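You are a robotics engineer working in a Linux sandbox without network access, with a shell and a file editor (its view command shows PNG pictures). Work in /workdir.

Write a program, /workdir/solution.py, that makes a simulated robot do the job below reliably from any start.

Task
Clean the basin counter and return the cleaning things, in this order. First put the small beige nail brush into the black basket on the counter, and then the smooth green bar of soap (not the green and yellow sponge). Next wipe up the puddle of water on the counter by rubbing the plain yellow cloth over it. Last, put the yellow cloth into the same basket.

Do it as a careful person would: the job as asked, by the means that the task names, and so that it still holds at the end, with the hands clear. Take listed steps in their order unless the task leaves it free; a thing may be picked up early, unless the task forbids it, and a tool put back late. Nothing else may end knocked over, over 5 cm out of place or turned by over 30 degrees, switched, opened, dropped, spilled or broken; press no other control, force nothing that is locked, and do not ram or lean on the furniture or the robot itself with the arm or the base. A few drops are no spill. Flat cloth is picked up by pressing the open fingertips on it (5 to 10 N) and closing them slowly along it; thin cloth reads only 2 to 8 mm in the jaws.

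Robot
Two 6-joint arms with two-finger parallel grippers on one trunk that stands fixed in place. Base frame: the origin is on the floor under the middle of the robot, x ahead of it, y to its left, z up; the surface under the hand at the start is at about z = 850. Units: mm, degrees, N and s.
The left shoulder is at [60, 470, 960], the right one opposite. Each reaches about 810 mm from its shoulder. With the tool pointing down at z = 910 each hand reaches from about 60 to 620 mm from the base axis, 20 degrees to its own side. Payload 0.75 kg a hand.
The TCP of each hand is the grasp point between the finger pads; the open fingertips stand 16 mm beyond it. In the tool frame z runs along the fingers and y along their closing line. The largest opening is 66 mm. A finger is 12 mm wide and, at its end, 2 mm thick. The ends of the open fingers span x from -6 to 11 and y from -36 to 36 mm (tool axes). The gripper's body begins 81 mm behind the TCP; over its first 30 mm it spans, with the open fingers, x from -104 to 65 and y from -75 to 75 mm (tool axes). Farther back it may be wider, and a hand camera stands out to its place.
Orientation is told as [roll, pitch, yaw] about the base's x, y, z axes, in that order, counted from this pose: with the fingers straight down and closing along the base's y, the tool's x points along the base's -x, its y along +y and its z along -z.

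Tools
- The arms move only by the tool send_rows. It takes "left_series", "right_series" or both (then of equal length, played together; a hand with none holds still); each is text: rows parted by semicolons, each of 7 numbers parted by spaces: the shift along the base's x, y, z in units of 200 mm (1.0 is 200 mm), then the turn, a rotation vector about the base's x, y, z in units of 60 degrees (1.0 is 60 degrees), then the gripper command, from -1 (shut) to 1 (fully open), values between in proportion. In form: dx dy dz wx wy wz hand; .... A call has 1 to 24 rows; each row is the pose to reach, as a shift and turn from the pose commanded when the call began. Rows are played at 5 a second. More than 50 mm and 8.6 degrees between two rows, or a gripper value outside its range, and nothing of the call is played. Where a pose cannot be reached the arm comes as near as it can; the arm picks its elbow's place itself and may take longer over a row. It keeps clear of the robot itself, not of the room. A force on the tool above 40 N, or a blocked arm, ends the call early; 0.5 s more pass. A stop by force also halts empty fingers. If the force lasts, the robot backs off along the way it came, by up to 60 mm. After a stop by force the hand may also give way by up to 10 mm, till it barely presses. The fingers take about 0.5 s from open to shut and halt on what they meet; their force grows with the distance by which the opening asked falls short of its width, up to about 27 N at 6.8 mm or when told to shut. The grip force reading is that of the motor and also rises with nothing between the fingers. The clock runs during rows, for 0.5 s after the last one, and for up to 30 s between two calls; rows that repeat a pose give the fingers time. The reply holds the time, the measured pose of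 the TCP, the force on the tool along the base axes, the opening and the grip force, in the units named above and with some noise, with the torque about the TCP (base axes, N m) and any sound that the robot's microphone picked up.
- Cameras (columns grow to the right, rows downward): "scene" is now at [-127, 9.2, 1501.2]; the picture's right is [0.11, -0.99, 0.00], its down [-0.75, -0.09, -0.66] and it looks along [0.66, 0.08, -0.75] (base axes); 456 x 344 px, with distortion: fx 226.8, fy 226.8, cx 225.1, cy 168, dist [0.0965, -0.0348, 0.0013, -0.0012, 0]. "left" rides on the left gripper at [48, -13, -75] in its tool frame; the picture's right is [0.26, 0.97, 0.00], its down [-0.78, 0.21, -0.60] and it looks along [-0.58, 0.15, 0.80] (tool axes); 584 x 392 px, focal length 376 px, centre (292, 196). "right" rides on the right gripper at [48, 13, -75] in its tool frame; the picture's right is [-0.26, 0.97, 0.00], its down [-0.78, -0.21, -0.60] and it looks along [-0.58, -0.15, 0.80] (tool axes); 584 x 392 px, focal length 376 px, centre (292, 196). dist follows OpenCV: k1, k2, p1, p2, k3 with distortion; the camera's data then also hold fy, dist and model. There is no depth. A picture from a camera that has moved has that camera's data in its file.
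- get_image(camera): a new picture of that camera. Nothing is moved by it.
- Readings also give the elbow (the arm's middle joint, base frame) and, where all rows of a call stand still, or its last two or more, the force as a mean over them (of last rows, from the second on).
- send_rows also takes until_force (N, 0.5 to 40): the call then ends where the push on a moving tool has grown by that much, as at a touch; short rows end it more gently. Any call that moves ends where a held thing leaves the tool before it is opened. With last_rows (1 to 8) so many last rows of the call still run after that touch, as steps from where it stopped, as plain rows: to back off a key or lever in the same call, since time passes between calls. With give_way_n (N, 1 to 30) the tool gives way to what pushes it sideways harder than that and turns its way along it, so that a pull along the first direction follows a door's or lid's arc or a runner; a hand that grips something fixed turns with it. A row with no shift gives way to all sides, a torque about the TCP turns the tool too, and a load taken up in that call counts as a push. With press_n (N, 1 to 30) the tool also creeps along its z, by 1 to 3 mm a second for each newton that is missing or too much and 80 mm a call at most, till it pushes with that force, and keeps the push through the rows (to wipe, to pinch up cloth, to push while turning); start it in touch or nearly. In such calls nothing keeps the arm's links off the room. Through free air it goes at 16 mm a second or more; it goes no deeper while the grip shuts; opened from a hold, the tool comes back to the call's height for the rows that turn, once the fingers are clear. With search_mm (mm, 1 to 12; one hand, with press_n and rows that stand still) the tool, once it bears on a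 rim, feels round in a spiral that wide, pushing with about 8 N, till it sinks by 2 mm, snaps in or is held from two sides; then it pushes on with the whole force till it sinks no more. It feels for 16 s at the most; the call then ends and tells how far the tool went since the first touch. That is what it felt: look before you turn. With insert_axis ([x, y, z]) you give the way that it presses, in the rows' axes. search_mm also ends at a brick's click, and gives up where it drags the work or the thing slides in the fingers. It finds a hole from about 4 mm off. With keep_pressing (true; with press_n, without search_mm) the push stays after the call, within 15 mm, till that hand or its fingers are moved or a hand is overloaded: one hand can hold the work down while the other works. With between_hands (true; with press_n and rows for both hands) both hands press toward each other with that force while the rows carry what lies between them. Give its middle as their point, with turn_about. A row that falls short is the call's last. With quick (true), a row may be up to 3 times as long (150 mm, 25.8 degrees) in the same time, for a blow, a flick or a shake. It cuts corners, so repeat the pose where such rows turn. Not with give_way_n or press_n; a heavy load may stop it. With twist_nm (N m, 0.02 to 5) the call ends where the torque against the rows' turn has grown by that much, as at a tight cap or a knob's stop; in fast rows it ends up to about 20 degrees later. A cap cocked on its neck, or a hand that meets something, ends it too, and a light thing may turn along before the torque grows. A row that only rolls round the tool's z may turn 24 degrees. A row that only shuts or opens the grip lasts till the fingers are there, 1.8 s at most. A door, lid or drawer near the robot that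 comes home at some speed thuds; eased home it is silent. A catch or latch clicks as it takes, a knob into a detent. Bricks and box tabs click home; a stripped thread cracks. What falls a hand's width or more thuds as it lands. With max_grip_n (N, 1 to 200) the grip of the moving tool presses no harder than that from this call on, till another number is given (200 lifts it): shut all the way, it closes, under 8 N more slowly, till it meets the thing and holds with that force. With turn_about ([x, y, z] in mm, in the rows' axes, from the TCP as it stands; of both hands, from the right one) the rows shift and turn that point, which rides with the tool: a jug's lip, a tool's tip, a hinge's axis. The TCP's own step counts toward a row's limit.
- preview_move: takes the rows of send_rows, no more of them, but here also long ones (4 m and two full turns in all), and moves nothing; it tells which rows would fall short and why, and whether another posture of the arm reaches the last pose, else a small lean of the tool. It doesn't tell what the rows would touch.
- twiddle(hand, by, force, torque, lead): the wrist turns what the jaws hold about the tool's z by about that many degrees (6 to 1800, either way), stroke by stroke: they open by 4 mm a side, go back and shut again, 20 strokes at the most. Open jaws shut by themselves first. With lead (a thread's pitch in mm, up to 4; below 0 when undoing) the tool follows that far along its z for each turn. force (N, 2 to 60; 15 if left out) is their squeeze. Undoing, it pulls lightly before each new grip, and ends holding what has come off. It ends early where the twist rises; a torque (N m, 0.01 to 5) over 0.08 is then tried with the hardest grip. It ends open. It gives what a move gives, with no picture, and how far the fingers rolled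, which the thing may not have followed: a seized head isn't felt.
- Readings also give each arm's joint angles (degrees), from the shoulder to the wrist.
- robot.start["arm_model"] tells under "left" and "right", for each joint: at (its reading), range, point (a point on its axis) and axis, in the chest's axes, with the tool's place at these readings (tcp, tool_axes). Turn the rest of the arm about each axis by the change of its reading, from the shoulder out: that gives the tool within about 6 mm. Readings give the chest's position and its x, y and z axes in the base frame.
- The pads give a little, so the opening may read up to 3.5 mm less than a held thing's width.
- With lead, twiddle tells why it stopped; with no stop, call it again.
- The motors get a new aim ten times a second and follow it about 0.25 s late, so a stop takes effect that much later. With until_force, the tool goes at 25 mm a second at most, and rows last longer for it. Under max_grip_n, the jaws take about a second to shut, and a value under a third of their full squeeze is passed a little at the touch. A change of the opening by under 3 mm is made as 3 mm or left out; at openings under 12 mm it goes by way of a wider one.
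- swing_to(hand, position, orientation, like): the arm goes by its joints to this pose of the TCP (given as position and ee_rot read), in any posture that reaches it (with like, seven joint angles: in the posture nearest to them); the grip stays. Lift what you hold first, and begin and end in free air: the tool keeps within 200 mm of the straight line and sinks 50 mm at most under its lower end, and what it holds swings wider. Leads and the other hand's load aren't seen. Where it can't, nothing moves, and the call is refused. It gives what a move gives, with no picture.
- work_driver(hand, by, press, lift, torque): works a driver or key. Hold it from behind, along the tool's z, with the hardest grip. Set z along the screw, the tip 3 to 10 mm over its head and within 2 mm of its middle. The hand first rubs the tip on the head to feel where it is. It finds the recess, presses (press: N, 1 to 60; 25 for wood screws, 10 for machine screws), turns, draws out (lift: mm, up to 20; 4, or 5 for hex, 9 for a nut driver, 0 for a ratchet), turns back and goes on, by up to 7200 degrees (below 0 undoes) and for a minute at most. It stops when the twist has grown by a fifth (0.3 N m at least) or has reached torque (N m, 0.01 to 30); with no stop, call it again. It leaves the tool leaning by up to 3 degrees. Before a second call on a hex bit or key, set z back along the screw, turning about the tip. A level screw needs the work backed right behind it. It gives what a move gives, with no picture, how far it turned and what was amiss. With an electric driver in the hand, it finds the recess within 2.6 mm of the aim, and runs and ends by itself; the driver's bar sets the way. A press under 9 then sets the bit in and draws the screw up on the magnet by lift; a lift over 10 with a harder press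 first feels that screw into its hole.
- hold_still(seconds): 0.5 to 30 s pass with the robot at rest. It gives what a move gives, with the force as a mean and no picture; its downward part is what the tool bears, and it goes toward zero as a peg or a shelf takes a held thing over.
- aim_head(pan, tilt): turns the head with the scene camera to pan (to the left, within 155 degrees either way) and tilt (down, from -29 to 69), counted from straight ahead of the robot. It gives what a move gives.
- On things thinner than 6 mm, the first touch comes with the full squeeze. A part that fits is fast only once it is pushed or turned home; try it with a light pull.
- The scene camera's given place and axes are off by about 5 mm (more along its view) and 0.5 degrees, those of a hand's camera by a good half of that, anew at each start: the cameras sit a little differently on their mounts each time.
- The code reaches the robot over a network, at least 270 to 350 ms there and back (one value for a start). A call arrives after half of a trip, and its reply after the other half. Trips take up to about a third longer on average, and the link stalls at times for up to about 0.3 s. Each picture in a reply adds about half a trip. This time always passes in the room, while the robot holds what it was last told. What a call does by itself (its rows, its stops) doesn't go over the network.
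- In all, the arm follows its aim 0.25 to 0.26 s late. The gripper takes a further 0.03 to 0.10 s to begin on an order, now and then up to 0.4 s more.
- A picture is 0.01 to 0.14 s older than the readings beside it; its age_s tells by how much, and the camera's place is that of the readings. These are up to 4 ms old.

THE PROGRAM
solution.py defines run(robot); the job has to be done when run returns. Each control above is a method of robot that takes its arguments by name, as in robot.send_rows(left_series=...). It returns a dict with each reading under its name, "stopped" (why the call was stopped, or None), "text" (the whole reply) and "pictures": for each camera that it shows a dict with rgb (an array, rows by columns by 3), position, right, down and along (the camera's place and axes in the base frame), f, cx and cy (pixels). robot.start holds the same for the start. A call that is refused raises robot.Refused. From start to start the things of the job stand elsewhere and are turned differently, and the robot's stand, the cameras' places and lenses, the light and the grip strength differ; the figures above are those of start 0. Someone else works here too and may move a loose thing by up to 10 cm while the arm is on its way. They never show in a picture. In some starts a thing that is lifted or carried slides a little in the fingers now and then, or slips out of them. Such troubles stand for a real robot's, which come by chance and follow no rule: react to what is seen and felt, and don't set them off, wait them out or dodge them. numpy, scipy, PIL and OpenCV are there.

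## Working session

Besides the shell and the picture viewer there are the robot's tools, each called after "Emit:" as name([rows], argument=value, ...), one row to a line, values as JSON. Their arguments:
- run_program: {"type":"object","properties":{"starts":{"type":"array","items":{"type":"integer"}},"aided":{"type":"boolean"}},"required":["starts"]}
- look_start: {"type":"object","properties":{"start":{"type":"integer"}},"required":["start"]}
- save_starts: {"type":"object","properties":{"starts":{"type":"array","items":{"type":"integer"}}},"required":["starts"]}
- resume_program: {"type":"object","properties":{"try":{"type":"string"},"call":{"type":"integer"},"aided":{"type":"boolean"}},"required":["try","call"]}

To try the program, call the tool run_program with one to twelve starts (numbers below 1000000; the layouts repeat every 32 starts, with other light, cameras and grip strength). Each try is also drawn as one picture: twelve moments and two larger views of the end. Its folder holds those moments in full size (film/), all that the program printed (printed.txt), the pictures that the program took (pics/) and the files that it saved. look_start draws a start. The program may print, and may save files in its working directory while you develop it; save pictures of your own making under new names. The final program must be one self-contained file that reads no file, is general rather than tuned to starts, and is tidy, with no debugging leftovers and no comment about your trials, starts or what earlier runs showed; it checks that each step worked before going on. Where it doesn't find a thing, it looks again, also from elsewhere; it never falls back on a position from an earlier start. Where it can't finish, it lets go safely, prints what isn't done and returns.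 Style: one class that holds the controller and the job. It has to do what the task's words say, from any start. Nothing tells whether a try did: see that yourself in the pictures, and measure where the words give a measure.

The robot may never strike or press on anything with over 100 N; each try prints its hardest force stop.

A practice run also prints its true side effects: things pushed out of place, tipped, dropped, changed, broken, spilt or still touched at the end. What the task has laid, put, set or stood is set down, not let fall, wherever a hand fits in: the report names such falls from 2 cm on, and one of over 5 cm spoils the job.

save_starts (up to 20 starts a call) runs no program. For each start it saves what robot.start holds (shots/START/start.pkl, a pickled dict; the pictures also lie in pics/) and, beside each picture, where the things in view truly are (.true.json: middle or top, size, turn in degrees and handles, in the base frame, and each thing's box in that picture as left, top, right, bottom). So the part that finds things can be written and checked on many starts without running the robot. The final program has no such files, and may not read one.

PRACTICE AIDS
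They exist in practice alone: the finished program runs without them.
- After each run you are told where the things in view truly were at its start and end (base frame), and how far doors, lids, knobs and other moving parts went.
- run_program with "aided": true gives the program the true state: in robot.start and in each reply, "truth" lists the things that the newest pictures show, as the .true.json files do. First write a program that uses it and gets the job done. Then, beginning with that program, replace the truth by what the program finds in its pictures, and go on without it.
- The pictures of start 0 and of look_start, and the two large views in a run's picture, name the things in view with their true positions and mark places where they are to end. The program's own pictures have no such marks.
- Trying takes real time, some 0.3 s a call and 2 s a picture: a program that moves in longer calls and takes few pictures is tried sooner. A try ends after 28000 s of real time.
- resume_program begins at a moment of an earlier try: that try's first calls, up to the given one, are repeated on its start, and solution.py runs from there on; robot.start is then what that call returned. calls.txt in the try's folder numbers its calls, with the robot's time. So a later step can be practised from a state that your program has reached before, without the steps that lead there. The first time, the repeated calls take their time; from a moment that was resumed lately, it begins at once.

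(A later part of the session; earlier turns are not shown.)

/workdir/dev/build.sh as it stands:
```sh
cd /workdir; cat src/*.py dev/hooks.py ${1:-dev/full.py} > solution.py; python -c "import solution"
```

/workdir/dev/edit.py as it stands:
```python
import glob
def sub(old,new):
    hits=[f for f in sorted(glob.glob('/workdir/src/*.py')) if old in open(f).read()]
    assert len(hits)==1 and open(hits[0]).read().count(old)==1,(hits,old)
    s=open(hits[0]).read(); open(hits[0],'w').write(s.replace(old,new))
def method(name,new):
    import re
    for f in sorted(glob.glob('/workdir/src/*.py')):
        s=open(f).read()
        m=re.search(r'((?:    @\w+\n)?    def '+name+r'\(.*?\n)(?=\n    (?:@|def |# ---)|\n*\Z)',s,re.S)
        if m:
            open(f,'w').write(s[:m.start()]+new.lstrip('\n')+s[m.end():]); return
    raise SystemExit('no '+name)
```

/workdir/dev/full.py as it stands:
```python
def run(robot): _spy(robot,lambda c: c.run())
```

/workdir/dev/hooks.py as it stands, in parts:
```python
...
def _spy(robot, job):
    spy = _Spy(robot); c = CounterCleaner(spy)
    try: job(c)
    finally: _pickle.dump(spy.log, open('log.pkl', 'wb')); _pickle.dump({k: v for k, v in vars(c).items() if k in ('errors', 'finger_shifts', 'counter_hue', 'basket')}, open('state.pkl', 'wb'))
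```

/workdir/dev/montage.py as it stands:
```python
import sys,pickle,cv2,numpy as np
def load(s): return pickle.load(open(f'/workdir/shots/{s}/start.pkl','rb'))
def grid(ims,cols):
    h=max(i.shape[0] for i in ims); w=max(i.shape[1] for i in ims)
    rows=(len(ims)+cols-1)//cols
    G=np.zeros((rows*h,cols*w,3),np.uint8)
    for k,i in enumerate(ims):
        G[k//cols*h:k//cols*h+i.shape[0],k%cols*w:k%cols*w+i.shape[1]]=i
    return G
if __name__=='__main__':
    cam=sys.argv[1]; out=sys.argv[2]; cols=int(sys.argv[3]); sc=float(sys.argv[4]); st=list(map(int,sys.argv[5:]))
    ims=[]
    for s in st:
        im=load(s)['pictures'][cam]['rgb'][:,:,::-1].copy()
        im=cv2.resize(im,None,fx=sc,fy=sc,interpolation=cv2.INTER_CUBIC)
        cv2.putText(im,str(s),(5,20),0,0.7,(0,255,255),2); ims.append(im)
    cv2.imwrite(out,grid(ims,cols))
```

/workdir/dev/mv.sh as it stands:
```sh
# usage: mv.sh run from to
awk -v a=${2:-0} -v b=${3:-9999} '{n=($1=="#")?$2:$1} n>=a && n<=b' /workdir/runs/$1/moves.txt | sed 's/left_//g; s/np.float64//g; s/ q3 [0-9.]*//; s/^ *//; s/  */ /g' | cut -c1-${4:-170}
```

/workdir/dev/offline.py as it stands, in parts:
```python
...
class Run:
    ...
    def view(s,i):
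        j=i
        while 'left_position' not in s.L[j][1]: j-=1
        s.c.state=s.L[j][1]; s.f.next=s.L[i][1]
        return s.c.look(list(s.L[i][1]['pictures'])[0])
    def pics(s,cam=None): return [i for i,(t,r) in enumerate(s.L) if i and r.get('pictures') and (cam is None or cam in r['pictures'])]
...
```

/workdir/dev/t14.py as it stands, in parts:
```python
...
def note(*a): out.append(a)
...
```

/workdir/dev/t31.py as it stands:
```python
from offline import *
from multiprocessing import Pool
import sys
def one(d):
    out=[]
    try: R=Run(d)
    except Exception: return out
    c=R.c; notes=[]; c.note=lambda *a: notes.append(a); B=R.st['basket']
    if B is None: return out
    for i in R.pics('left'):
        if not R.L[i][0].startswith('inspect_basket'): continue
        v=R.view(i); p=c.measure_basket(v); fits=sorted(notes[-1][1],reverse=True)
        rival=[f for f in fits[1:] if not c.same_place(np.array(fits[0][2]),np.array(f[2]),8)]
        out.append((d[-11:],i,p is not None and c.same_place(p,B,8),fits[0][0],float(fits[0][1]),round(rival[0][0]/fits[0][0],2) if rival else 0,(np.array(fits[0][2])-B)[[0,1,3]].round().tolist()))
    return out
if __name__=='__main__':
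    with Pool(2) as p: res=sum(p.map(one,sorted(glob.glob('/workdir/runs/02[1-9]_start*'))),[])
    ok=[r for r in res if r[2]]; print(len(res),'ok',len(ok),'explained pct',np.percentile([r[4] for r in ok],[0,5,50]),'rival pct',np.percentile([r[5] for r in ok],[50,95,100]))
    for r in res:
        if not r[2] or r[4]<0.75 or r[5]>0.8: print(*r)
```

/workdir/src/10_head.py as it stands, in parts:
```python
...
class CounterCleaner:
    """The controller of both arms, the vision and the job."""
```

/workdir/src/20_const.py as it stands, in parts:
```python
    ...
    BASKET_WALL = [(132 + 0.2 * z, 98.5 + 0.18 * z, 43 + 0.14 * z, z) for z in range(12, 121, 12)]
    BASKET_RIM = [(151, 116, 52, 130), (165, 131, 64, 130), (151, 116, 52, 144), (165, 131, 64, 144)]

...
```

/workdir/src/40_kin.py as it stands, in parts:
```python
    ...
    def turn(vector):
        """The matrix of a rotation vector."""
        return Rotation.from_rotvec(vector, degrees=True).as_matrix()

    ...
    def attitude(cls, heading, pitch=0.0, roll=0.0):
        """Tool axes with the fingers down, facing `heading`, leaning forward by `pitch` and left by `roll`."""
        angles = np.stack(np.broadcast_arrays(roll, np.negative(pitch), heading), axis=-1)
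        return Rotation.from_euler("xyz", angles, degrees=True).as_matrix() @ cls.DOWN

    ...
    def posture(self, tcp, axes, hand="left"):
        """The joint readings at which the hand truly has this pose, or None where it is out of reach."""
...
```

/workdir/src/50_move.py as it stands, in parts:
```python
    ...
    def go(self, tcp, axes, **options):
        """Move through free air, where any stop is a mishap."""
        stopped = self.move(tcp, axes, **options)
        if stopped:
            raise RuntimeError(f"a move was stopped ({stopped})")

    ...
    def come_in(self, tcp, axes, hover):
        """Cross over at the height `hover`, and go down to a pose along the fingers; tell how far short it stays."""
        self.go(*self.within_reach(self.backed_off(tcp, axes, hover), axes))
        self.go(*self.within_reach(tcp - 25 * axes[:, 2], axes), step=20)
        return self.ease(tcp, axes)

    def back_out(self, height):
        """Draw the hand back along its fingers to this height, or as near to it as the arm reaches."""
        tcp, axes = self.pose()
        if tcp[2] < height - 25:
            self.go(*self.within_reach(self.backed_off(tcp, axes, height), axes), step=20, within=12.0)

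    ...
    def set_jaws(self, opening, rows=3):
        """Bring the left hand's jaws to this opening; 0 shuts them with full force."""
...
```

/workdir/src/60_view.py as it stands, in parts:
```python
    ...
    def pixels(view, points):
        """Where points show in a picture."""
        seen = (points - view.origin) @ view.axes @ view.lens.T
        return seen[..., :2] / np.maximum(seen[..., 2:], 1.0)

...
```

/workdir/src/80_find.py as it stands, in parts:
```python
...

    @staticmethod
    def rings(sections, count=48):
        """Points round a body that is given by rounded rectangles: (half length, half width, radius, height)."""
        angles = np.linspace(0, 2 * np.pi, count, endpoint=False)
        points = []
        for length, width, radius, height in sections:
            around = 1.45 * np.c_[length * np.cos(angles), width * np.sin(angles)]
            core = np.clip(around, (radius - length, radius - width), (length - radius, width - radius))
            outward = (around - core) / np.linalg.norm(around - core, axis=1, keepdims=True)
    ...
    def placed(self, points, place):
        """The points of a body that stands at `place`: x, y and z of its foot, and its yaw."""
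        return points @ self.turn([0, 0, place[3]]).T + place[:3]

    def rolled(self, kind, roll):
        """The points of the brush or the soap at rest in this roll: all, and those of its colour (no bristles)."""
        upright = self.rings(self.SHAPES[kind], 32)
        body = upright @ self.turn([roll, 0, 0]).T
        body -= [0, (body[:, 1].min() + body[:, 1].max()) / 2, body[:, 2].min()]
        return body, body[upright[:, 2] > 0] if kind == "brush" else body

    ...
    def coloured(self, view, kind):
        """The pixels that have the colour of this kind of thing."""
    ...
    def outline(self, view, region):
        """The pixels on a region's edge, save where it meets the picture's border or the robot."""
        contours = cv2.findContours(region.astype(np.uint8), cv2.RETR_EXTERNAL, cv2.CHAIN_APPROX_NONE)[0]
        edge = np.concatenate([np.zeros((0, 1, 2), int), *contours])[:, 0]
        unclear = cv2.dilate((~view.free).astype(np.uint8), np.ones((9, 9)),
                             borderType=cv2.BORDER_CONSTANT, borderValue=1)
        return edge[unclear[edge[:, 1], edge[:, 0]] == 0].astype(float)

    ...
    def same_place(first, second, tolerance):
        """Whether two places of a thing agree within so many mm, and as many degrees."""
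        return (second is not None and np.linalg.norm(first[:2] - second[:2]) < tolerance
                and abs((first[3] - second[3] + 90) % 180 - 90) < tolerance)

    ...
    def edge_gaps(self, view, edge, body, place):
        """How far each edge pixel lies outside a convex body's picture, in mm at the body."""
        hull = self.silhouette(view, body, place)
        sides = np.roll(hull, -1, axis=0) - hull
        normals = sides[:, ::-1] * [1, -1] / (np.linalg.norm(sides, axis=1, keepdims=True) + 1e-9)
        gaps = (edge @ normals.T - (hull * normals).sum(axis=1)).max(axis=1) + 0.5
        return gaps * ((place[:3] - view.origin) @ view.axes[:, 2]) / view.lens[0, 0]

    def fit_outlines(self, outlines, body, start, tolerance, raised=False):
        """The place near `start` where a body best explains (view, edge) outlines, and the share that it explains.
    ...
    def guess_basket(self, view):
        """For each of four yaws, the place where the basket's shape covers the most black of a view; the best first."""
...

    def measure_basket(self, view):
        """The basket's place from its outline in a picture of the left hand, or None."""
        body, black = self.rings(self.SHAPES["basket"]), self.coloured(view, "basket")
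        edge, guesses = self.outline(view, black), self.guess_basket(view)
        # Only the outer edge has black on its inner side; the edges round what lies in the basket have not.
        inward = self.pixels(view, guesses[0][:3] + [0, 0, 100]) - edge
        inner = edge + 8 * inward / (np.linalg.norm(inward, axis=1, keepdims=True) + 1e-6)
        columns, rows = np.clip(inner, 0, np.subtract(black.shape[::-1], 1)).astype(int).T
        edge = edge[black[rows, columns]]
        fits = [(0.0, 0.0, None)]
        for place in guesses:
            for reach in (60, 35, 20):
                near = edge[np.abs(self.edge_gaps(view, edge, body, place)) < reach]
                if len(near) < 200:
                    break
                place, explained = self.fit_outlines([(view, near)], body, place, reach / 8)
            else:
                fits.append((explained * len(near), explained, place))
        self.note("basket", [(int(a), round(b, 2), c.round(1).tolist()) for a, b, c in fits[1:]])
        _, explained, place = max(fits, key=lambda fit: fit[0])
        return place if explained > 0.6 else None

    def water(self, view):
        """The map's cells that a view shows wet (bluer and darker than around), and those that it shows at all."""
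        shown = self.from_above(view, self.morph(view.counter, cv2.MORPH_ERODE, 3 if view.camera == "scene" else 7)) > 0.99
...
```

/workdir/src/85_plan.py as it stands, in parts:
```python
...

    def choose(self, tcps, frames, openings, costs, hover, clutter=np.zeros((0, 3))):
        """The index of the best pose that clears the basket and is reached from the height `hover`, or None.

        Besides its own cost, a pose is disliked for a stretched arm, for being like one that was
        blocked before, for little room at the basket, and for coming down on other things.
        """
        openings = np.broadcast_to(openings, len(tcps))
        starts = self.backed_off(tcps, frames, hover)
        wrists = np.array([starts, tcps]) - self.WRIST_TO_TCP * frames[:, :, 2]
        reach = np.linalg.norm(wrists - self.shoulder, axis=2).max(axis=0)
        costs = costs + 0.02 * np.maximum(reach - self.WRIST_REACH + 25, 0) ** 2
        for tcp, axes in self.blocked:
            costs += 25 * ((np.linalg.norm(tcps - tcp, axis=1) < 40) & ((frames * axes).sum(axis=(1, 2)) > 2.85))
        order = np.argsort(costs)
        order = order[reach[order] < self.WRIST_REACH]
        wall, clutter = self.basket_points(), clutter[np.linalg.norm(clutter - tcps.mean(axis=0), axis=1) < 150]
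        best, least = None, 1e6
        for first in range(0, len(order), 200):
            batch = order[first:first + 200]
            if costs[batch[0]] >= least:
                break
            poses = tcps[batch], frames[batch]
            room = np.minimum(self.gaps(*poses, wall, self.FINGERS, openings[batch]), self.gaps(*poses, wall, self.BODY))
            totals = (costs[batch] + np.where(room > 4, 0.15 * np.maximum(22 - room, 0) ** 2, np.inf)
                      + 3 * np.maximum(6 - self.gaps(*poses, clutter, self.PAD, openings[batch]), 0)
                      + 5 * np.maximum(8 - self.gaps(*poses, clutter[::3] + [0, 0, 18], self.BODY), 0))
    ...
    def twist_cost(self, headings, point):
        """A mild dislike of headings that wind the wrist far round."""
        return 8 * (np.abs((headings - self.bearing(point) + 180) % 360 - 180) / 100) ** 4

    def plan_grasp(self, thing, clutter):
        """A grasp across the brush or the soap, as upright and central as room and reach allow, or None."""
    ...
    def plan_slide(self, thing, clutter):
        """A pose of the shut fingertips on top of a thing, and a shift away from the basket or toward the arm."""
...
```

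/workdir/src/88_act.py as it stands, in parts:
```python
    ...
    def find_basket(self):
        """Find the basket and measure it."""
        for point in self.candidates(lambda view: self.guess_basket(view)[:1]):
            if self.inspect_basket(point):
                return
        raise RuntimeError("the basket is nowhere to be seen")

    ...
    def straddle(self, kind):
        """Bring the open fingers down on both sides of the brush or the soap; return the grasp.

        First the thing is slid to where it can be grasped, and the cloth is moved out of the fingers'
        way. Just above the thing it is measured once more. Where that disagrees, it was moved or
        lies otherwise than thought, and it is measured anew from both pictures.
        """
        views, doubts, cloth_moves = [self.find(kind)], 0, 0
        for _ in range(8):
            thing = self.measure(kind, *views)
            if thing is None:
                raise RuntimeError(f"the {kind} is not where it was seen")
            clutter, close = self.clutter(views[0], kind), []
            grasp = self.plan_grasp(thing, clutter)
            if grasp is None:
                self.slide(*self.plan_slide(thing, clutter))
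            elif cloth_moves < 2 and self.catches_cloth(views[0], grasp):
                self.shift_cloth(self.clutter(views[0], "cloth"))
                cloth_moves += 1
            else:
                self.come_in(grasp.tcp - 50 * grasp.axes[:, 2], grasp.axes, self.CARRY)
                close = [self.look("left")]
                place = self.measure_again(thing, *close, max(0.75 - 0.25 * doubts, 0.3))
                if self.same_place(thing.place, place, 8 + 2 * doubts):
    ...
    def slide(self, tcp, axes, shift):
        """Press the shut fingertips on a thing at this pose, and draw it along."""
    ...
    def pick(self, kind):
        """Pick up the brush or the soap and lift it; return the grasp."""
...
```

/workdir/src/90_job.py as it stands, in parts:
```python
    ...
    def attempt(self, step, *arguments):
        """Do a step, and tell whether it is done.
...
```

View /workdir/dev/m1.png

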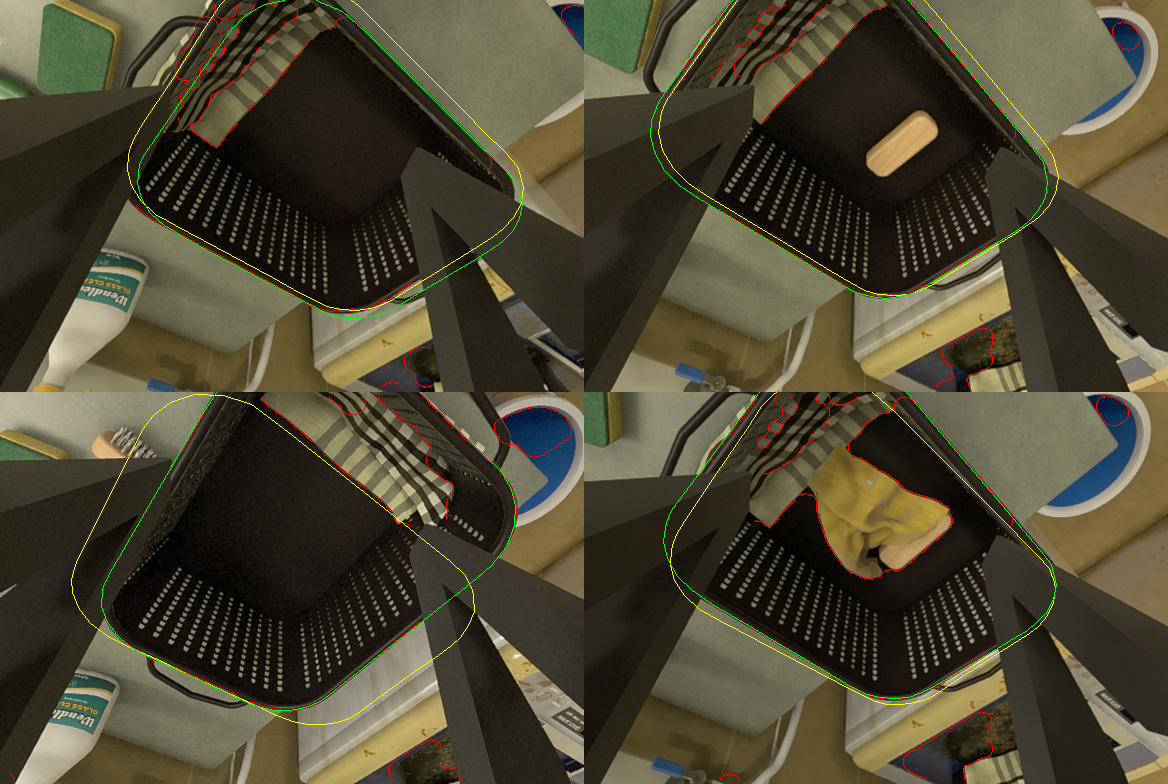

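```bash
cd /workdir && cat > dev/e31.py <<'EOF'
import sys; sys.path.insert(0,'dev')
from edit import *
method('measure_basket','''
    def measure_basket(self, view):
        """The place where the basket best fits the black outline in a picture and has a black rim, or None."""
        body, black = self.rings(self.SHAPES["basket"]), self.coloured(view, "basket")
        edge, guesses = self.outline(view, black), self.guess_basket(view)
        # Only the outer edge has black on its inner side; the edges round what lies in the basket have not.
        inward = self.pixels(view, guesses[0][:3] + [0, 0, 100]) - edge
        edge = edge[self.sample(black, edge + 8 * inward / np.linalg.norm(inward, axis=1, keepdims=True))]
        fits = [(0.0, 0.0, None)]
        for place in guesses:
            for shift, reaches in ((0, (60, 35, 20)), (-18, (12, 8)), (18, (12, 8))):
                trial = place + shift * np.r_[self.turn([0, 0, place[3]])[:, 0], 0]
                for reach in reaches:
                    near = edge[np.abs(self.edge_gaps(view, edge, body, trial)) < reach]
                    if len(near) > 150:
                        trial = self.fit_outlines([(view, near)], body, trial, max(reach / 8, 1.5))[0]
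                place = place if shift else trial
                rim = self.pixels(view, self.placed(self.rings(self.BASKET_LIP, 120), trial))
                dark = self.sample(view.free & (view.light < -0.8), rim).sum() / (self.sample(view.free, rim).sum() + 1)
                fits.append(((np.abs(self.edge_gaps(view, edge, body, trial)) < 4).sum() * dark ** 3, dark, trial))
        self.note("basket", [(int(a), round(b, 2), c.round(1).tolist()) for a, b, c in sorted(fits[1:], key=lambda f: -f[0])])
        merit, _, place = max(fits, key=lambda fit: fit[0])
        return place if merit > 200 else None
''')
sub('''    @staticmethod
    def on_plane(''','''    @staticmethod
    def sample(mask, pixels):
        """Whether pixels lie in a mask; those outside the picture do not."""
        columns, rows = np.clip(np.round(pixels) + 1, 0, np.add(mask.shape[::-1], 1)).astype(int).T
        return np.pad(mask, 1)[rows, columns]

    @staticmethod
    def on_plane(''')
sub('''    BASKET_RIM =''','''    BASKET_LIP = [(158, 123, 58, 141)]
    BASKET_RIM =''')
EOF
python dev/e31.py; cd dev; sed -i 's/if not r\[2\] or r\[4\]<0.75 or r\[5\]>0.8/if not r[2] or r[4]<0.93 or r[5]>0.6 or r[3]<330/' t31.py; time OMP_NUM_THREADS=1 python t31.py | head -40
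```

```text
123 ok 115 explained pct [0.82  0.914 0.97 ] rival pct [0.14  0.369 0.62 ]
024_start47 24 False 433 0.96 0.37 [0.0, -24.0, -0.0]
024_start47 57 False 416 0.97 0.25 [0.0, -22.0, -0.0]
024_start47 90 False 397 0.95 0.27 [-0.0, -22.0, -0.0]
024_start47 152 False 377 0.94 0.27 [-0.0, -22.0, -0.0]
024_start48 181 True 409 0.92 0.1 [-0.0, -0.0, 180.0]
024_start53 56 True 392 0.9 0.25 [-0.0, -1.0, -0.0]
024_start54 24 True 312 0.82 0.21 [-2.0, 1.0, -0.0]
024_start54 59 True 374 0.86 0.06 [-2.0, 1.0, -180.0]
024_start54 91 True 402 0.88 0.04 [0.0, -0.0, -180.0]
024_start54 155 True 383 0.86 0.04 [-0.0, -0.0, 0.0]
024_start57 24 False 417 0.94 0.25 [-1.0, -18.0, 0.0]
024_start57 58 False 409 0.95 0.23 [-1.0, -19.0, -0.0]
024_start57 126 False 412 0.95 0.23 [-1.0, -18.0, -0.0]
024_start57 188 False 394 0.94 0.25 [-1.0, -19.0, -0.0]
026_start59 49 True 345 0.93 0.62 [-1.0, -1.0, 0.0]
027_start61 58 True 493 0.97 0.61 [-2.0, -1.0, 0.0]
027_start62 58 True 459 0.89 0.33 [3.0, 1.0, 181.0]
real	0m40.111s
user	1m12.348s
sys	0m0.502s
```

```bash
cd /workdir/dev && cat > t32.py <<'EOF'
from offline import *
from multiprocessing import Pool
def one(d):
    out=[]; R=Run(d); c=R.c; notes=[]; c.note=lambda *a: notes.append(a); B=R.st['basket']
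    for i in R.pics('left')[:22]:
        if R.L[i][0].startswith('inspect_basket'): continue
        v=R.view(i); p=c.measure_basket(v); f=notes[-1][1][0]
        out.append((d[-11:],i,None if p is None else bool(c.same_place(p,B,12)),f[0],float(f[1]),(np.array(f[2])-B)[[0,1,3]].round().tolist()))
    return out
if __name__=='__main__':
    with Pool(2) as p: res=sum(p.map(one,sorted(glob.glob('/workdir/runs/02[5-7]_start*'))),[])
    print(len(res),'none',sum(r[2] is None for r in res),'right',sum(r[2] is True for r in res))
    for r in res:
        if r[2] is False: print(*r)
EOF
OMP_NUM_THREADS=1 python t32.py | head -20
```

```text
243 none 229 right 11
026_start56 21 False 223 0.97 [-39.0, 33.0, 92.0]
026_start56 68 False 212 0.84 [-31.0, 39.0, 86.0]
026_start59 64 False 203 0.95 [-49.0, 21.0, 90.0]
```

```bash
cd /workdir && cp -r src old/src_028 && cat > dev/forceslide.py <<'EOF'
_pg=CounterCleaner.plan_grasp
def _forced(self,thing,clutter):
    done=self.__dict__.setdefault('_done',set())
    if thing.kind not in done:
        done.add(thing.kind); return None
    return _pg(self,thing,clutter)
CounterCleaner.plan_grasp=_forced
def job(c):
    c.attempt(c.survey); c.attempt(c.find_puddle); c.attempt(c.find_basket); print(c.attempt(c.put_away,'brush'), c.attempt(c.put_away,'soap'))
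def run(robot): _spy(robot,job)
EOF
sh dev/build.sh dev/forceslide.py
```

```text
(no output)
```

Emit:
run_program(starts=[63,65], aided=true)

```text
start 63: the program ran to its end; ended at 284 s after 137 calls; force stops 0; side effects: none; picture: runs/028_start63/film.png
truly, at the start (base frame, mm): nail brush middle [236.0, 422.0, 867.0], turned 76.0 degrees; bar of soap middle [552.0, 261.0, 865.0], turned 56.0 degrees; yellow duster middle [367.0, 268.0, 865.0], its own corners [[311.0, 261.0, 851.0], [378.0, 270.0, 851.0], [495.0, 247.0, 852.0], [342.0, 368.0, 852.0]], 42% lying open; cleaning basket middle [449.0, 683.0, 923.0], turned -24.0 degrees; sponge middle [530.0, 370.0, 866.0]
truly, at the end (base frame, mm): nail brush middle [487.0, 653.0, 872.0], turned 65.0 degrees; cleaning basket top [447.0, 683.0, 854.0], turned -24.0 degrees; bar of soap middle [423.0, 681.0, 869.0], turned 66.0 degrees; yellow duster middle [367.0, 268.0, 865.0], its own corners [[311.0, 261.0, 851.0], [378.0, 270.0, 851.0], [495.0, 247.0, 852.0], [342.0, 368.0, 852.0]], 42% lying open; cleaning basket middle [447.0, 683.0, 923.0], turned -24.0 degrees; checked cloth middle [330.0, 750.0, 870.0], its own corners [[434.0, 810.0, 870.0], [338.0, 627.0, 855.0], [312.0, 659.0, 857.0], [415.0, 827.0, 903.0]], 44% lying open; sponge middle [530.0, 370.0, 866.0]
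truly, parts that move: glass spray trigger turns from 0 (shut) to 20 (open) degrees: -0 at the start, -0 to -0 on the way, -0 at the end; top left drawer slides from 0 (shut) to 420 (open) mm: 0 at the start, 0 to 0 on the way, 0 at the end; washer water valve turns from 0 (shut) to 90 (open) degrees: -0 at the start, -0 to -0 on the way, -0 at the end; fan switch turns from 8 (shut) to -8 (open) degrees: 8 at the start, 8 to 8 on the way, 8 at the end; mirror light switch turns from 8 (shut) to -8 (open) degrees: -8 at the start, -8 to -8 on the way, -8 at the end; room light switch turns from 8 (shut) to -8 (open) degrees: -8 at the start, -8 to -8 on the way, -8 at the end
True True

start 65: the program ran to its end; ended at 269 s after 133 calls; force stops 0; side effects: none; picture: runs/028_start65/film.png
truly, at the start (base frame, mm): nail brush middle [335.0, 462.0, 867.0], turned 151.0 degrees; cleaning basket top [418.0, 663.0, 854.0], turned 177.0 degrees; bar of soap middle [584.0, 293.0, 865.0], turned -134.0 degrees; yellow duster middle [367.0, 318.0, 865.0], its own corners [[311.0, 311.0, 851.0], [378.0, 320.0, 851.0], [495.0, 297.0, 852.0], [342.0, 418.0, 852.0]], 42% lying open; cleaning basket middle [418.0, 663.0, 923.0], turned 177.0 degrees; sponge middle [530.0, 420.0, 866.0]; checked cloth middle [551.0, 643.0, 871.0], its own corners [[476.0, 550.0, 867.0], [501.0, 755.0, 855.0], [536.0, 735.0, 859.0], [500.0, 540.0, 904.0]], 44% lying open
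truly, at the end (base frame, mm): nail brush middle [347.0, 651.0, 871.0], turned 171.0 degrees; cleaning basket top [418.0, 663.0, 854.0], turned 177.0 degrees; bar of soap middle [437.0, 683.0, 869.0], turned -98.0 degrees; yellow duster middle [367.0, 318.0, 865.0], its own corners [[311.0, 311.0, 851.0], [378.0, 320.0, 851.0], [495.0, 297.0, 852.0], [342.0, 418.0, 852.0]], 42% lying open; cleaning basket middle [418.0, 663.0, 923.0], turned 177.0 degrees; checked cloth middle [551.0, 643.0, 871.0], its own corners [[476.0, 550.0, 867.0], [501.0, 755.0, 855.0], [536.0, 735.0, 859.0], [500.0, 540.0, 904.0]], 44% lying open; sponge middle [530.0, 420.0, 866.0]
truly, parts that move: glass spray trigger turns from 0 (shut) to 20 (open) degrees: -0 at the start, -0 to -0 on the way, -0 at the end; top left drawer slides from 0 (shut) to 420 (open) mm: 0 at the start, 0 to 0 on the way, 0 at the end; fan switch turns from 8 (shut) to -8 (open) degrees: 8 at the start, 8 to 8 on the way, 8 at the end; mirror light switch turns from 8 (shut) to -8 (open) degrees: -8 at the start, -8 to -8 on the way, -8 at the end; room light switch turns from 8 (shut) to -8 (open) degrees: -8 at the start, -8 to -8 on the way, -8 at the end; basin tap turns from 0 (shut) to 90 (open) degrees: 0 at the start, 0 to 0 on the way, 0 at the end
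True True
```

```bash
cd /workdir && for s in 63 65; do echo == $s; grep -E "#.*(chosen|MISHAP|measure (b|s)|shift cloth)" runs/028_start$s/moves.txt | sed 's/np.float64//g; s/^ *//' | cut -c1-130; done
```

```text
== 63
# 35 measure brush ([238.7, 421.2, 850.0, 76.2], 0) 0.98 290 0
# 35 chosen ([238.7, 421.2, 900.0], [0.0, 0.0, -15.0], 'room', [113.0], 'open', 0, 'reach', 255, 'cost', 0)
# 51 measure brush ([224.0, 424.8, 850.0, 74.0], 283) 0.88 285 0
# 51 chosen ([224.0, 424.8, 866.0], [0.0, 0.0, 74.0], 'room', [87.0], 'open', 56, 'reach', 244, 'cost', 5)
# 60 measure brush ([224.2, 424.7, 850.0, 73.8], 283) 0.67 276 1
# 60 chosen ([224.2, 424.7, 866.0], [0.0, 0.0, 74.0], 'room', [87.0], 'open', 56, 'reach', 244, 'cost', 5)
# 73 chosen ([492.8, 649.4, 870.0], [0.0, 0.0, 66.0], 'room', [22.0], 'open', 56, 'reach', 551, 'cost', -14)
# 93 measure soap ([554.8, 259.6, 850.0, 56.0], 0) 1.0 260 0
# 93 chosen ([554.8, 259.6, 896.0], [0.0, 0.0, -30.0], 'room', [179.0], 'open', 0, 'reach', 566, 'cost', 0)
# 109 measure soap ([559.1, 256.4, 850.0, 57.7], 0) 1.0 257 0
# 109 chosen ([559.1, 256.4, 866.0], [0.0, 0.0, 58.0], 'room', [165.0], 'open', 66, 'reach', 570, 'cost', 3)
# 122 chosen ([429.1, 678.1, 870.0], [0.0, 0.0, 66.0], 'room', [22.0], 'open', 66, 'reach', 513, 'cost', -1)
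== 65
# 35 measure brush ([350.5, 454.9, 850.0, -29.8], 0) 0.99 230 0
# 35 chosen ([350.4, 451.7, 899.7], [6.0, 10.0, -60.0], 'room', [22.0], 'open', 0, 'reach', 416, 'cost', 2)
# 54 measure brush ([351.8, 455.5, 850.0, -29.7], 0) 1.0 238 0
# 54 chosen ([356.6, 453.1, 873.1], [8.0, 20.0, -30.0], 'room', [20.0], 'open', 56, 'reach', 491, 'cost', 9)
# 68 chosen ([374.9, 645.9, 885.0], [0.0, 10.0, -4.0], 'room', [28.0], 'open', 56, 'reach', 505, 'cost', -8)
# 86 measure soap ([598.3, 282.6, 850.0, 46.4], 0) 1.0 231 0
# 86 chosen ([597.0, 282.9, 895.9], [-0.0, -5.0, -15.0], 'room', [153.0], 'open', 0, 'reach', 575, 'cost', 0)
# 102 measure soap ([596.0, 284.4, 850.0, 46.0], 0) 1.0 247 0
# 102 chosen ([595.7, 284.1, 867.7], [-0.0, -10.0, 46.0], 'room', [166.0], 'open', 66, 'reach', 576, 'cost', 3)
# 116 chosen ([457.5, 674.4, 877.6], [0.0, -20.0, 85.0], 'room', [21.0], 'open', 66, 'reach', 482, 'cost', 11)
```

```bash
cd /workdir && sh dev/mv.sh 028_start65 38 46 200; sh dev/mv.sh 028_start65 89 96 200; sh dev/mv.sh 028_start63 96 102 200
```

```text
38 go<come_in l 66.8 [341.0, 458.1, 930.5] [5.8, 13.9, -61.2] F [1.1, -2.0, 6.8] w 0.0 25.7 
39 go<ease l 68.7 [337.9, 460.6, 919.7] [5.0, 14.7, -61.5] F [0.9, -2.4, 6.9] w 0.0 25.9 
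# 39 ease [ -0.3 0. -18.7] lag 0.0 push 7.2
40 go<ease l 70.5 [337.6, 463.0, 909.3] [4.8, 14.7, -61.2] F [1.9, -1.9, 6.3] w 0.0 25.9 
# 40 ease [ 0.2 0. -7.9] lag 0.2 push 6.5
41 go<ease l 72.4 [338.4, 464.4, 903.0] [5.0, 14.5, -61.2] F [-0.1, -3.3, 11.4] w 0.0 26.0 
# 41 ease [-0.1 0.9 -1.5] lag 1.7 push 11.8
42 slide<straddle l 74.8 [338.4, 464.5, 902.9] [5.0, 14.5, -61.1] F [0.8, -1.9, 12.6] w 0.0 25.8 {'press_n': 4} 
43 go<slide l 78.1 [335.2, 433.8, 899.9] [5.6, 14.8, -60.7] F [-13.4, 3.6, 9.4] w 0.0 25.6 {'press_n': 4} 
44 go<back_out l 81.2 [338.1, 403.1, 1039.3] [5.1, 16.6, -59.4] F [1.7, 0.2, -8.5] w 0.0 25.5 
45 go<back_out l 82.9 [337.1, 402.5, 1052.1] [5.9, 15.0, -59.3] F [0.9, -0.4, -8.5] w 0.0 25.8 
46 set_jaws<slide l 85.3 [336.6, 401.8, 1054.2] [6.2, 14.9, -59.2] F [1.8, 1.2, -4.7] w 66.0 0.0 
89 go<come_in l 171.5 [582.9, 297.6, 919.7] [3.1, -1.3, -15.4] F [-2.4, 0.3, 3.0] w 0.0 25.8 
90 go<ease l 173.4 [585.1, 297.5, 909.2] [3.1, -1.3, -15.4] F [3.0, -2.6, 6.2] w 0.0 26.2 
# 90 ease [ 0. 0.2 -15.2] lag 0.4 push 5.9
91 go<ease l 175.3 [586.5, 297.4, 898.5] [3.1, -1.4, -15.5] F [4.7, -2.2, 5.7] w 0.0 25.7 
# 91 ease [-0.5 0.5 -4.4] lag 0.6 push 5.2
92 go<ease l 176.9 [586.2, 297.4, 896.0] [3.1, -1.5, -15.5] F [6.2, -2.8, 8.3] w 0.0 25.6 
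# 92 ease [ 0. 0.4 -2. ] lag 2.6 push 7.7
93 slide<straddle l 179.4 [586.5, 297.4, 895.9] [3.0, -1.6, -15.5] F [2.9, -1.2, 9.5] w 0.0 26.3 {'press_n': 4} 
94 go<slide l 182.7 [552.2, 310.8, 886.8] [3.3, -0.2, -15.5] F [11.1, -3.0, 3.3] w 0.0 25.5 {'press_n': 4} 
95 go<back_out l 186.0 [544.8, 311.5, 1038.6] [3.2, 1.1, -14.2] F [-8.7, 3.4, -9.4] w 0.0 26.1 
96 set_jaws<slide l 188.4 [545.0, 310.9, 1040.4] [3.2, 0.8, -14.3] F [23.2, -7.7, 9.4] w 66.0 0.0 
96 go<come_in l 193.1 [552.3, 263.2, 924.6] [0.6, 0.8, -34.4] F [2.4, -1.9, 5.9] w 0.0 25.6 
97 go<ease l 194.9 [552.9, 263.2, 912.4] [0.5, 1.4, -34.4] F [-6.4, 2.5, 3.7] w 0.0 25.9 
# 97 ease [ 0. 0.4 -16.4] lag 0.0 push 3.7
98 go<ease l 196.9 [553.8, 262.4, 903.0] [0.4, 1.2, -34.4] F [2.9, -1.0, 5.5] w 0.0 25.1 
# 98 ease [-1.3 0.2 -7. ] lag 1.6 push 5.5
99 go<ease l 198.8 [552.5, 263.5, 894.9] [0.4, 1.3, -34.4] F [15.4, -7.0, 10.3] w 0.0 25.0 
# 99 ease [0.5 0.5 1.1] lag 0.6 push 10.3
100 slide<straddle l 201.2 [552.3, 263.6, 895.0] [0.4, 1.3, -34.4] F [11.4, -5.4, 9.7] w 0.0 26.1 {'press_n': 4} 
101 go<slide l 204.5 [518.7, 279.7, 884.6] [0.1, 2.1, -34.2] F [14.7, -5.5, 2.3] w 0.0 25.2 {'press_n': 4} 
102 go<back_out l 207.8 [523.2, 277.2, 1056.5] [0.2, 1.4, -34.1] F [-27.1, 11.2, -12.7] w 0.0 25.1 
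```

```bash
cd /workdir/dev && cat > t33.py <<'EOF'
from offline import *
R=Run('/workdir/runs/028_start65'); c=R.c; c.verbose=0
for B,half,name in ((np.array([420,650,850,0.]),0,'long wall'),(np.array([420,670,850,90.]),1,'handle end')):
    c.basket=B
    for kind,hl,hw,wallz in (('brush',47.8,18.6,32),('soap',43.6,27.6,15)):
        wall=(98.5+0.18*wallz) if half==0 else 132+0.2*wallz
        print(name,kind)
        for a in (0,15,30,60,90):
            row=[]
            for g in (0,5,10,20,30,45):
                ext=(hl-hw*.7)*np.sin(np.radians(a))+hw*.3*np.cos(np.radians(a))+hw*.7
                th=NS(kind=kind,roll=0,place=np.array([420,B[1]-wall-ext-g,850,a*1.0]))
                gr=c.plan_grasp(th,np.zeros((0,3)))
                row.append('  -- ' if gr is None else '%5.0f'%c._room[0])
            print('  angle',a,*row)
EOF
python t33.py
```

```text
long wall brush
  angle 0   --    --      4     9    18    16
  angle 15     9    10    12    17    14    16
  angle 30    13    17    15    17    20    22
  angle 60    19    18    17    17    21    21
  angle 90    19    18    22    19    22    22
long wall soap
  angle 0   --    --    --    --    --     12
  angle 15   --    --    --     12    15    21
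  angle 30    13    18    15    15    21    18
  angle 60    17    20    17    20    22    20
  angle 90    22    19    23    25    20    25
handle end brush
  angle 0   --    --    --      9    10    12
  angle 15     6    11     9    12    15    14
  angle 30    15    11    13    17    15    17
  angle 60    15    13    17    18    21    17
  angle 90    17    15    19    22    23    22
handle end soap
  angle 0   --    --    --    --    --     12
  angle 15   --    --    --      5    11    15
  angle 30   --      6     9     9    17    20
  angle 60     9    13    14    20    23    21
  angle 90    14    18    22    24    24    21
```

```bash
cd /workdir && cat > dev/e32.py <<'EOF'
import sys; sys.path.insert(0,'dev')
from edit import *
method('plan_slide','''
    def plan_nudge(self, thing, clutter):
        """A pose of the shut fingertips behind one end of a thing, and a push that turns it off the basket's wall."""
        place, length = thing.place, self.rolled(thing.kind, thing.roll)[0][:, 0].max()
        wall = self.placed(self.rings(self.BASKET_WALL[:1], 200), self.basket)
        along, away = self.turn([0, 0, place[3]]).T[:2]
        along = along * np.sign(along @ (self.basket - place)[:3])
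        away = away * np.sign(away @ (place[:3] - wall[np.linalg.norm(wall - place[:3], axis=1).argmin()]))
        headings, pitch, roll, aside = np.transpose(list(product(
            range(-180, 180, 15), range(-40, 41, 5), range(-40, 41, 5), (-8, 0))))
        frames = self.attitude(headings, pitch, roll)
        for forward in (along, -along):
            tcps = place[:3] - (length + 18) * forward + np.outer(aside, away) + [0, 0, 8] - 16 * frames[:, :, 2]
            push = 62 * forward + 32 * away
            costs = (0.01 * (pitch ** 2 + roll ** 2) + aside + self.twist_cost(headings, place)
                     + 400 * np.maximum(-frames[:, :, 2] @ forward, 0))
            i = self.choose(tcps, frames, 0.0, costs, self.CARRY, clutter, push)
            if i is not None:
                return tcps[i], frames[i], push
        raise RuntimeError(f"the hand cannot get at the {thing.kind}")
''')
method('slide','''
    def nudge(self, tcp, axes, push):
        """Bring the shut fingertips down to this pose, and push with them along the counter."""
        self.set_jaws(0)
        if self.come_in(tcp, axes, self.CARRY) < 12:
            self.go(tcp + push, axes, step=6)
        self.back_out(self.CARRY)
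        self.set_jaws(self.OPENING)
        self.find_basket()
''')
sub('self.slide(*self.plan_slide(thing, clutter))','self.nudge(*self.plan_nudge(thing, clutter))')
sub('First the thing is slid to where','First the thing is nudged to where')
sub('hover, clutter=np.zeros((0, 3))):','hover, clutter=np.zeros((0, 3)), onward=None):')
sub('''        blocked before, for little room at the basket, and for coming down on other things.
''','''        blocked before, for little room at the basket, and for coming down on other things. With a
        shift `onward`, the hand has to clear the basket at the end of that shift too.
''')
sub('''        best, least = None, 1e6
''','''        if onward is not None:
            wall = np.r_[wall, wall - onward]
        best, least = None, 1e6
''')
EOF
python dev/e32.py; cat > dev/forceslide.py <<'EOF'
def against(c,kind):
    g=c.pick(kind); B=c.basket; Rb=c.turn([0,0,B[3]])
    k=int(np.argmax(np.abs(Rb[1,:2]))); n=-Rb[:,k]*np.sign(Rb[1,k]); t=np.cross([0,0,1],n)
    hw={'brush':18.6,'soap':27.6}[kind]; wall=(132+5,98.5+4)[k]
    off=-35 if kind=='brush' else -30
    h=np.degrees(np.arctan2(t[1],t[0])); ax=c.attitude(h,g.pitch*0)
    p=B[:3]+n*(wall+hw+100)+t*off; p[2]=g.tcp[2]+3
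    c.come_in(p,ax,c.CARRY); c.set_jaws(66); c.back_out(c.CARRY); c.set_jaws(0)
    ax=c.turn(np.cross(n,[0,0,-38]))@c.attitude(h)
    ax=ax if ax[:,2]@n<0 else c.turn(np.cross(n,[0,0,38]))@c.attitude(h)
    # push with the open fingers side by side along the wall
    ax=c.turn(ax[:,2]*90)@ax
    if c.posture(p+[0,0,30],ax) is None: ax=c.turn(ax[:,2]*180)@ax
    c.set_jaws(44)
    tip=p+n*(hw+16); tip[2]=860
    c.come_in(tip-16*ax[:,2],ax,c.CARRY); c.go(tip-16*ax[:,2]-n*106,ax,step=6,within=3.0)
    c.back_out(c.CARRY); c.set_jaws(66); c.note('TEST placed against wall',kind)
def job(c):
    c.attempt(c.survey); c.attempt(c.find_puddle); c.attempt(c.find_basket)
    for kind in ('brush','soap'):
        c.attempt(against,c,kind); print(c.attempt(c.put_away,kind))
def run(robot): _spy(robot,job)
EOF
sh dev/build.sh dev/forceslide.py
```

```text
(no output)
```

Emit:
run_program(starts=[55,50], aided=true)

```text
start 55: the program ran to its end; ended at 1699 s after 792 calls; force stops 0; side effects: dirty cloth was laid on the spill, not wiped over it; picture: runs/029_start55/film.png
truly, at the start (base frame, mm): nail brush middle [428.0, 347.0, 867.0], turned -8.0 degrees; cleaning basket top [402.0, 659.0, 854.0], turned -178.0 degrees; bar of soap middle [576.0, 203.0, 865.0], turned 105.0 degrees; yellow duster middle [417.0, 218.0, 865.0], its own corners [[361.0, 211.0, 851.0], [428.0, 220.0, 851.0], [545.0, 197.0, 852.0], [392.0, 318.0, 852.0]], 42% lying open; cleaning basket middle [402.0, 659.0, 923.0], turned -178.0 degrees
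truly, at the end (base frame, mm): nail brush middle [344.0, 703.0, 871.0], turned 90.0 degrees; cleaning basket top [399.0, 689.0, 854.0], turned -172.0 degrees; bar of soap middle [378.0, 551.0, 865.0], turned -177.0 degrees; yellow duster middle [416.0, 218.0, 865.0], its own corners [[361.0, 211.0, 851.0], [428.0, 220.0, 851.0], [543.0, 198.0, 853.0], [392.0, 318.0, 852.0]], 42% lying open; cleaning basket middle [399.0, 689.0, 923.0], turned -172.0 degrees; checked cloth middle [534.0, 694.0, 870.0], its own corners [[477.0, 590.0, 864.0], [464.0, 795.0, 855.0], [503.0, 782.0, 858.0], [503.0, 584.0, 902.0]], 44% lying open
truly, parts that move: top left drawer slides from 0 (shut) to 420 (open) mm: 0 at the start, 0 to 0 on the way, 0 at the end; fan switch turns from 8 (shut) to -8 (open) degrees: 8 at the start, 8 to 8 on the way, 8 at the end; mirror light switch turns from 8 (shut) to -8 (open) degrees: -8 at the start, -8 to -8 on the way, -8 at the end; room light switch turns from 8 (shut) to -8 (open) degrees: -8 at the start, -8 to -8 on the way, -8 at the end
Mishap: the brush does not come to lie where it can be grasped.
Mishap: the brush does not come to lie where it can be grasped.
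Mishap: the brush slipped out.
True
Mishap: the soap is nowhere to be seen.
Mishap: the soap is nowhere to be seen.
Mishap: the soap is nowhere to be seen.
Mishap: the soap is nowhere to be seen.
Mishap: the soap is nowhere to be seen.
Mishap: the soap is nowhere to be seen.
Mishap: the soap is nowhere to be seen.
False

start 50: the program ran to its end; ended at 3040 s after 1205 calls; force stops 2, the hardest at 42 N; side effects: sponge was pushed out of place; picture: runs/029_start50/film.png
truly, at the start (base frame, mm): nail brush middle [321.0, 393.0, 867.0], turned -35.0 degrees; cleaning basket top [412.0, 656.0, 854.0], turned -87.0 degrees; bar of soap middle [606.0, 234.0, 865.0], turned -60.0 degrees; yellow duster middle [417.0, 268.0, 865.0], its own corners [[361.0, 261.0, 851.0], [428.0, 270.0, 851.0], [545.0, 247.0, 852.0], [392.0, 368.0, 852.0]], 42% lying open; cleaning basket middle [412.0, 656.0, 923.0], turned -87.0 degrees; sponge middle [580.0, 370.0, 866.0]
truly, at the end (base frame, mm): nail brush middle [435.0, 541.0, 867.0], turned 1.0 degrees; cleaning basket top [412.0, 701.0, 854.0], turned -89.0 degrees; bar of soap middle [368.0, 719.0, 869.0], turned 1.0 degrees; yellow duster middle [401.0, 301.0, 863.0], its own corners [[312.0, 349.0, 851.0], [353.0, 259.0, 851.0], [488.0, 247.0, 853.0], [374.0, 315.0, 851.0]], 31% lying open; cleaning basket middle [412.0, 701.0, 923.0], turned -89.0 degrees; checked cloth middle [423.0, 832.0, 866.0], its own corners [[521.0, 765.0, 866.0], [315.0, 774.0, 855.0], [333.0, 813.0, 856.0], [528.0, 790.0, 895.0]], 39% lying open; sponge middle [555.0, 426.0, 866.0]
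truly, parts that move: top left drawer slides from 0 (shut) to 420 (open) mm: 0 at the start, 0 to 0 on the way, 0 at the end; fan switch turns from 8 (shut) to -8 (open) degrees: 8 at the start, 8 to 8 on the way, 8 at the end; mirror light switch turns from 8 (shut) to -8 (open) degrees: -8 at the start, -8 to -8 on the way, -8 at the end; room light switch turns from 8 (shut) to -8 (open) degrees: -8 at the start, -8 to -8 on the way, -8 at the end
Mishap: a move was stopped (stopped in row 4 (left hand): the force on the tool passed its limit at 40 N (the readings are from after the stop); the commanded pose is now the measured one).
Mishap: a move was stopped (stopped in row 6 (left hand): the force on the tool passed its limit at 42 N (the readings are from after the stop); the commanded pose is now the measured one).
Mishap: the brush does not come to lie where it can be grasped.
Mishap: the brush does not come to lie where it can be grasped.
Mishap: the brush does not come to lie where it can be grasped.
Mishap: the brush does not come to lie where it can be grasped.
Mishap: the brush does not come to lie where it can be grasped.
Mishap: the brush does not come to lie where it can be grasped.
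Mishap: the brush does not come to lie where it can be grasped.
False
Mishap: a move was stopped (stopped in row 12 (left hand): the held thing left the tool; the commanded pose is now the measured one).
True
```

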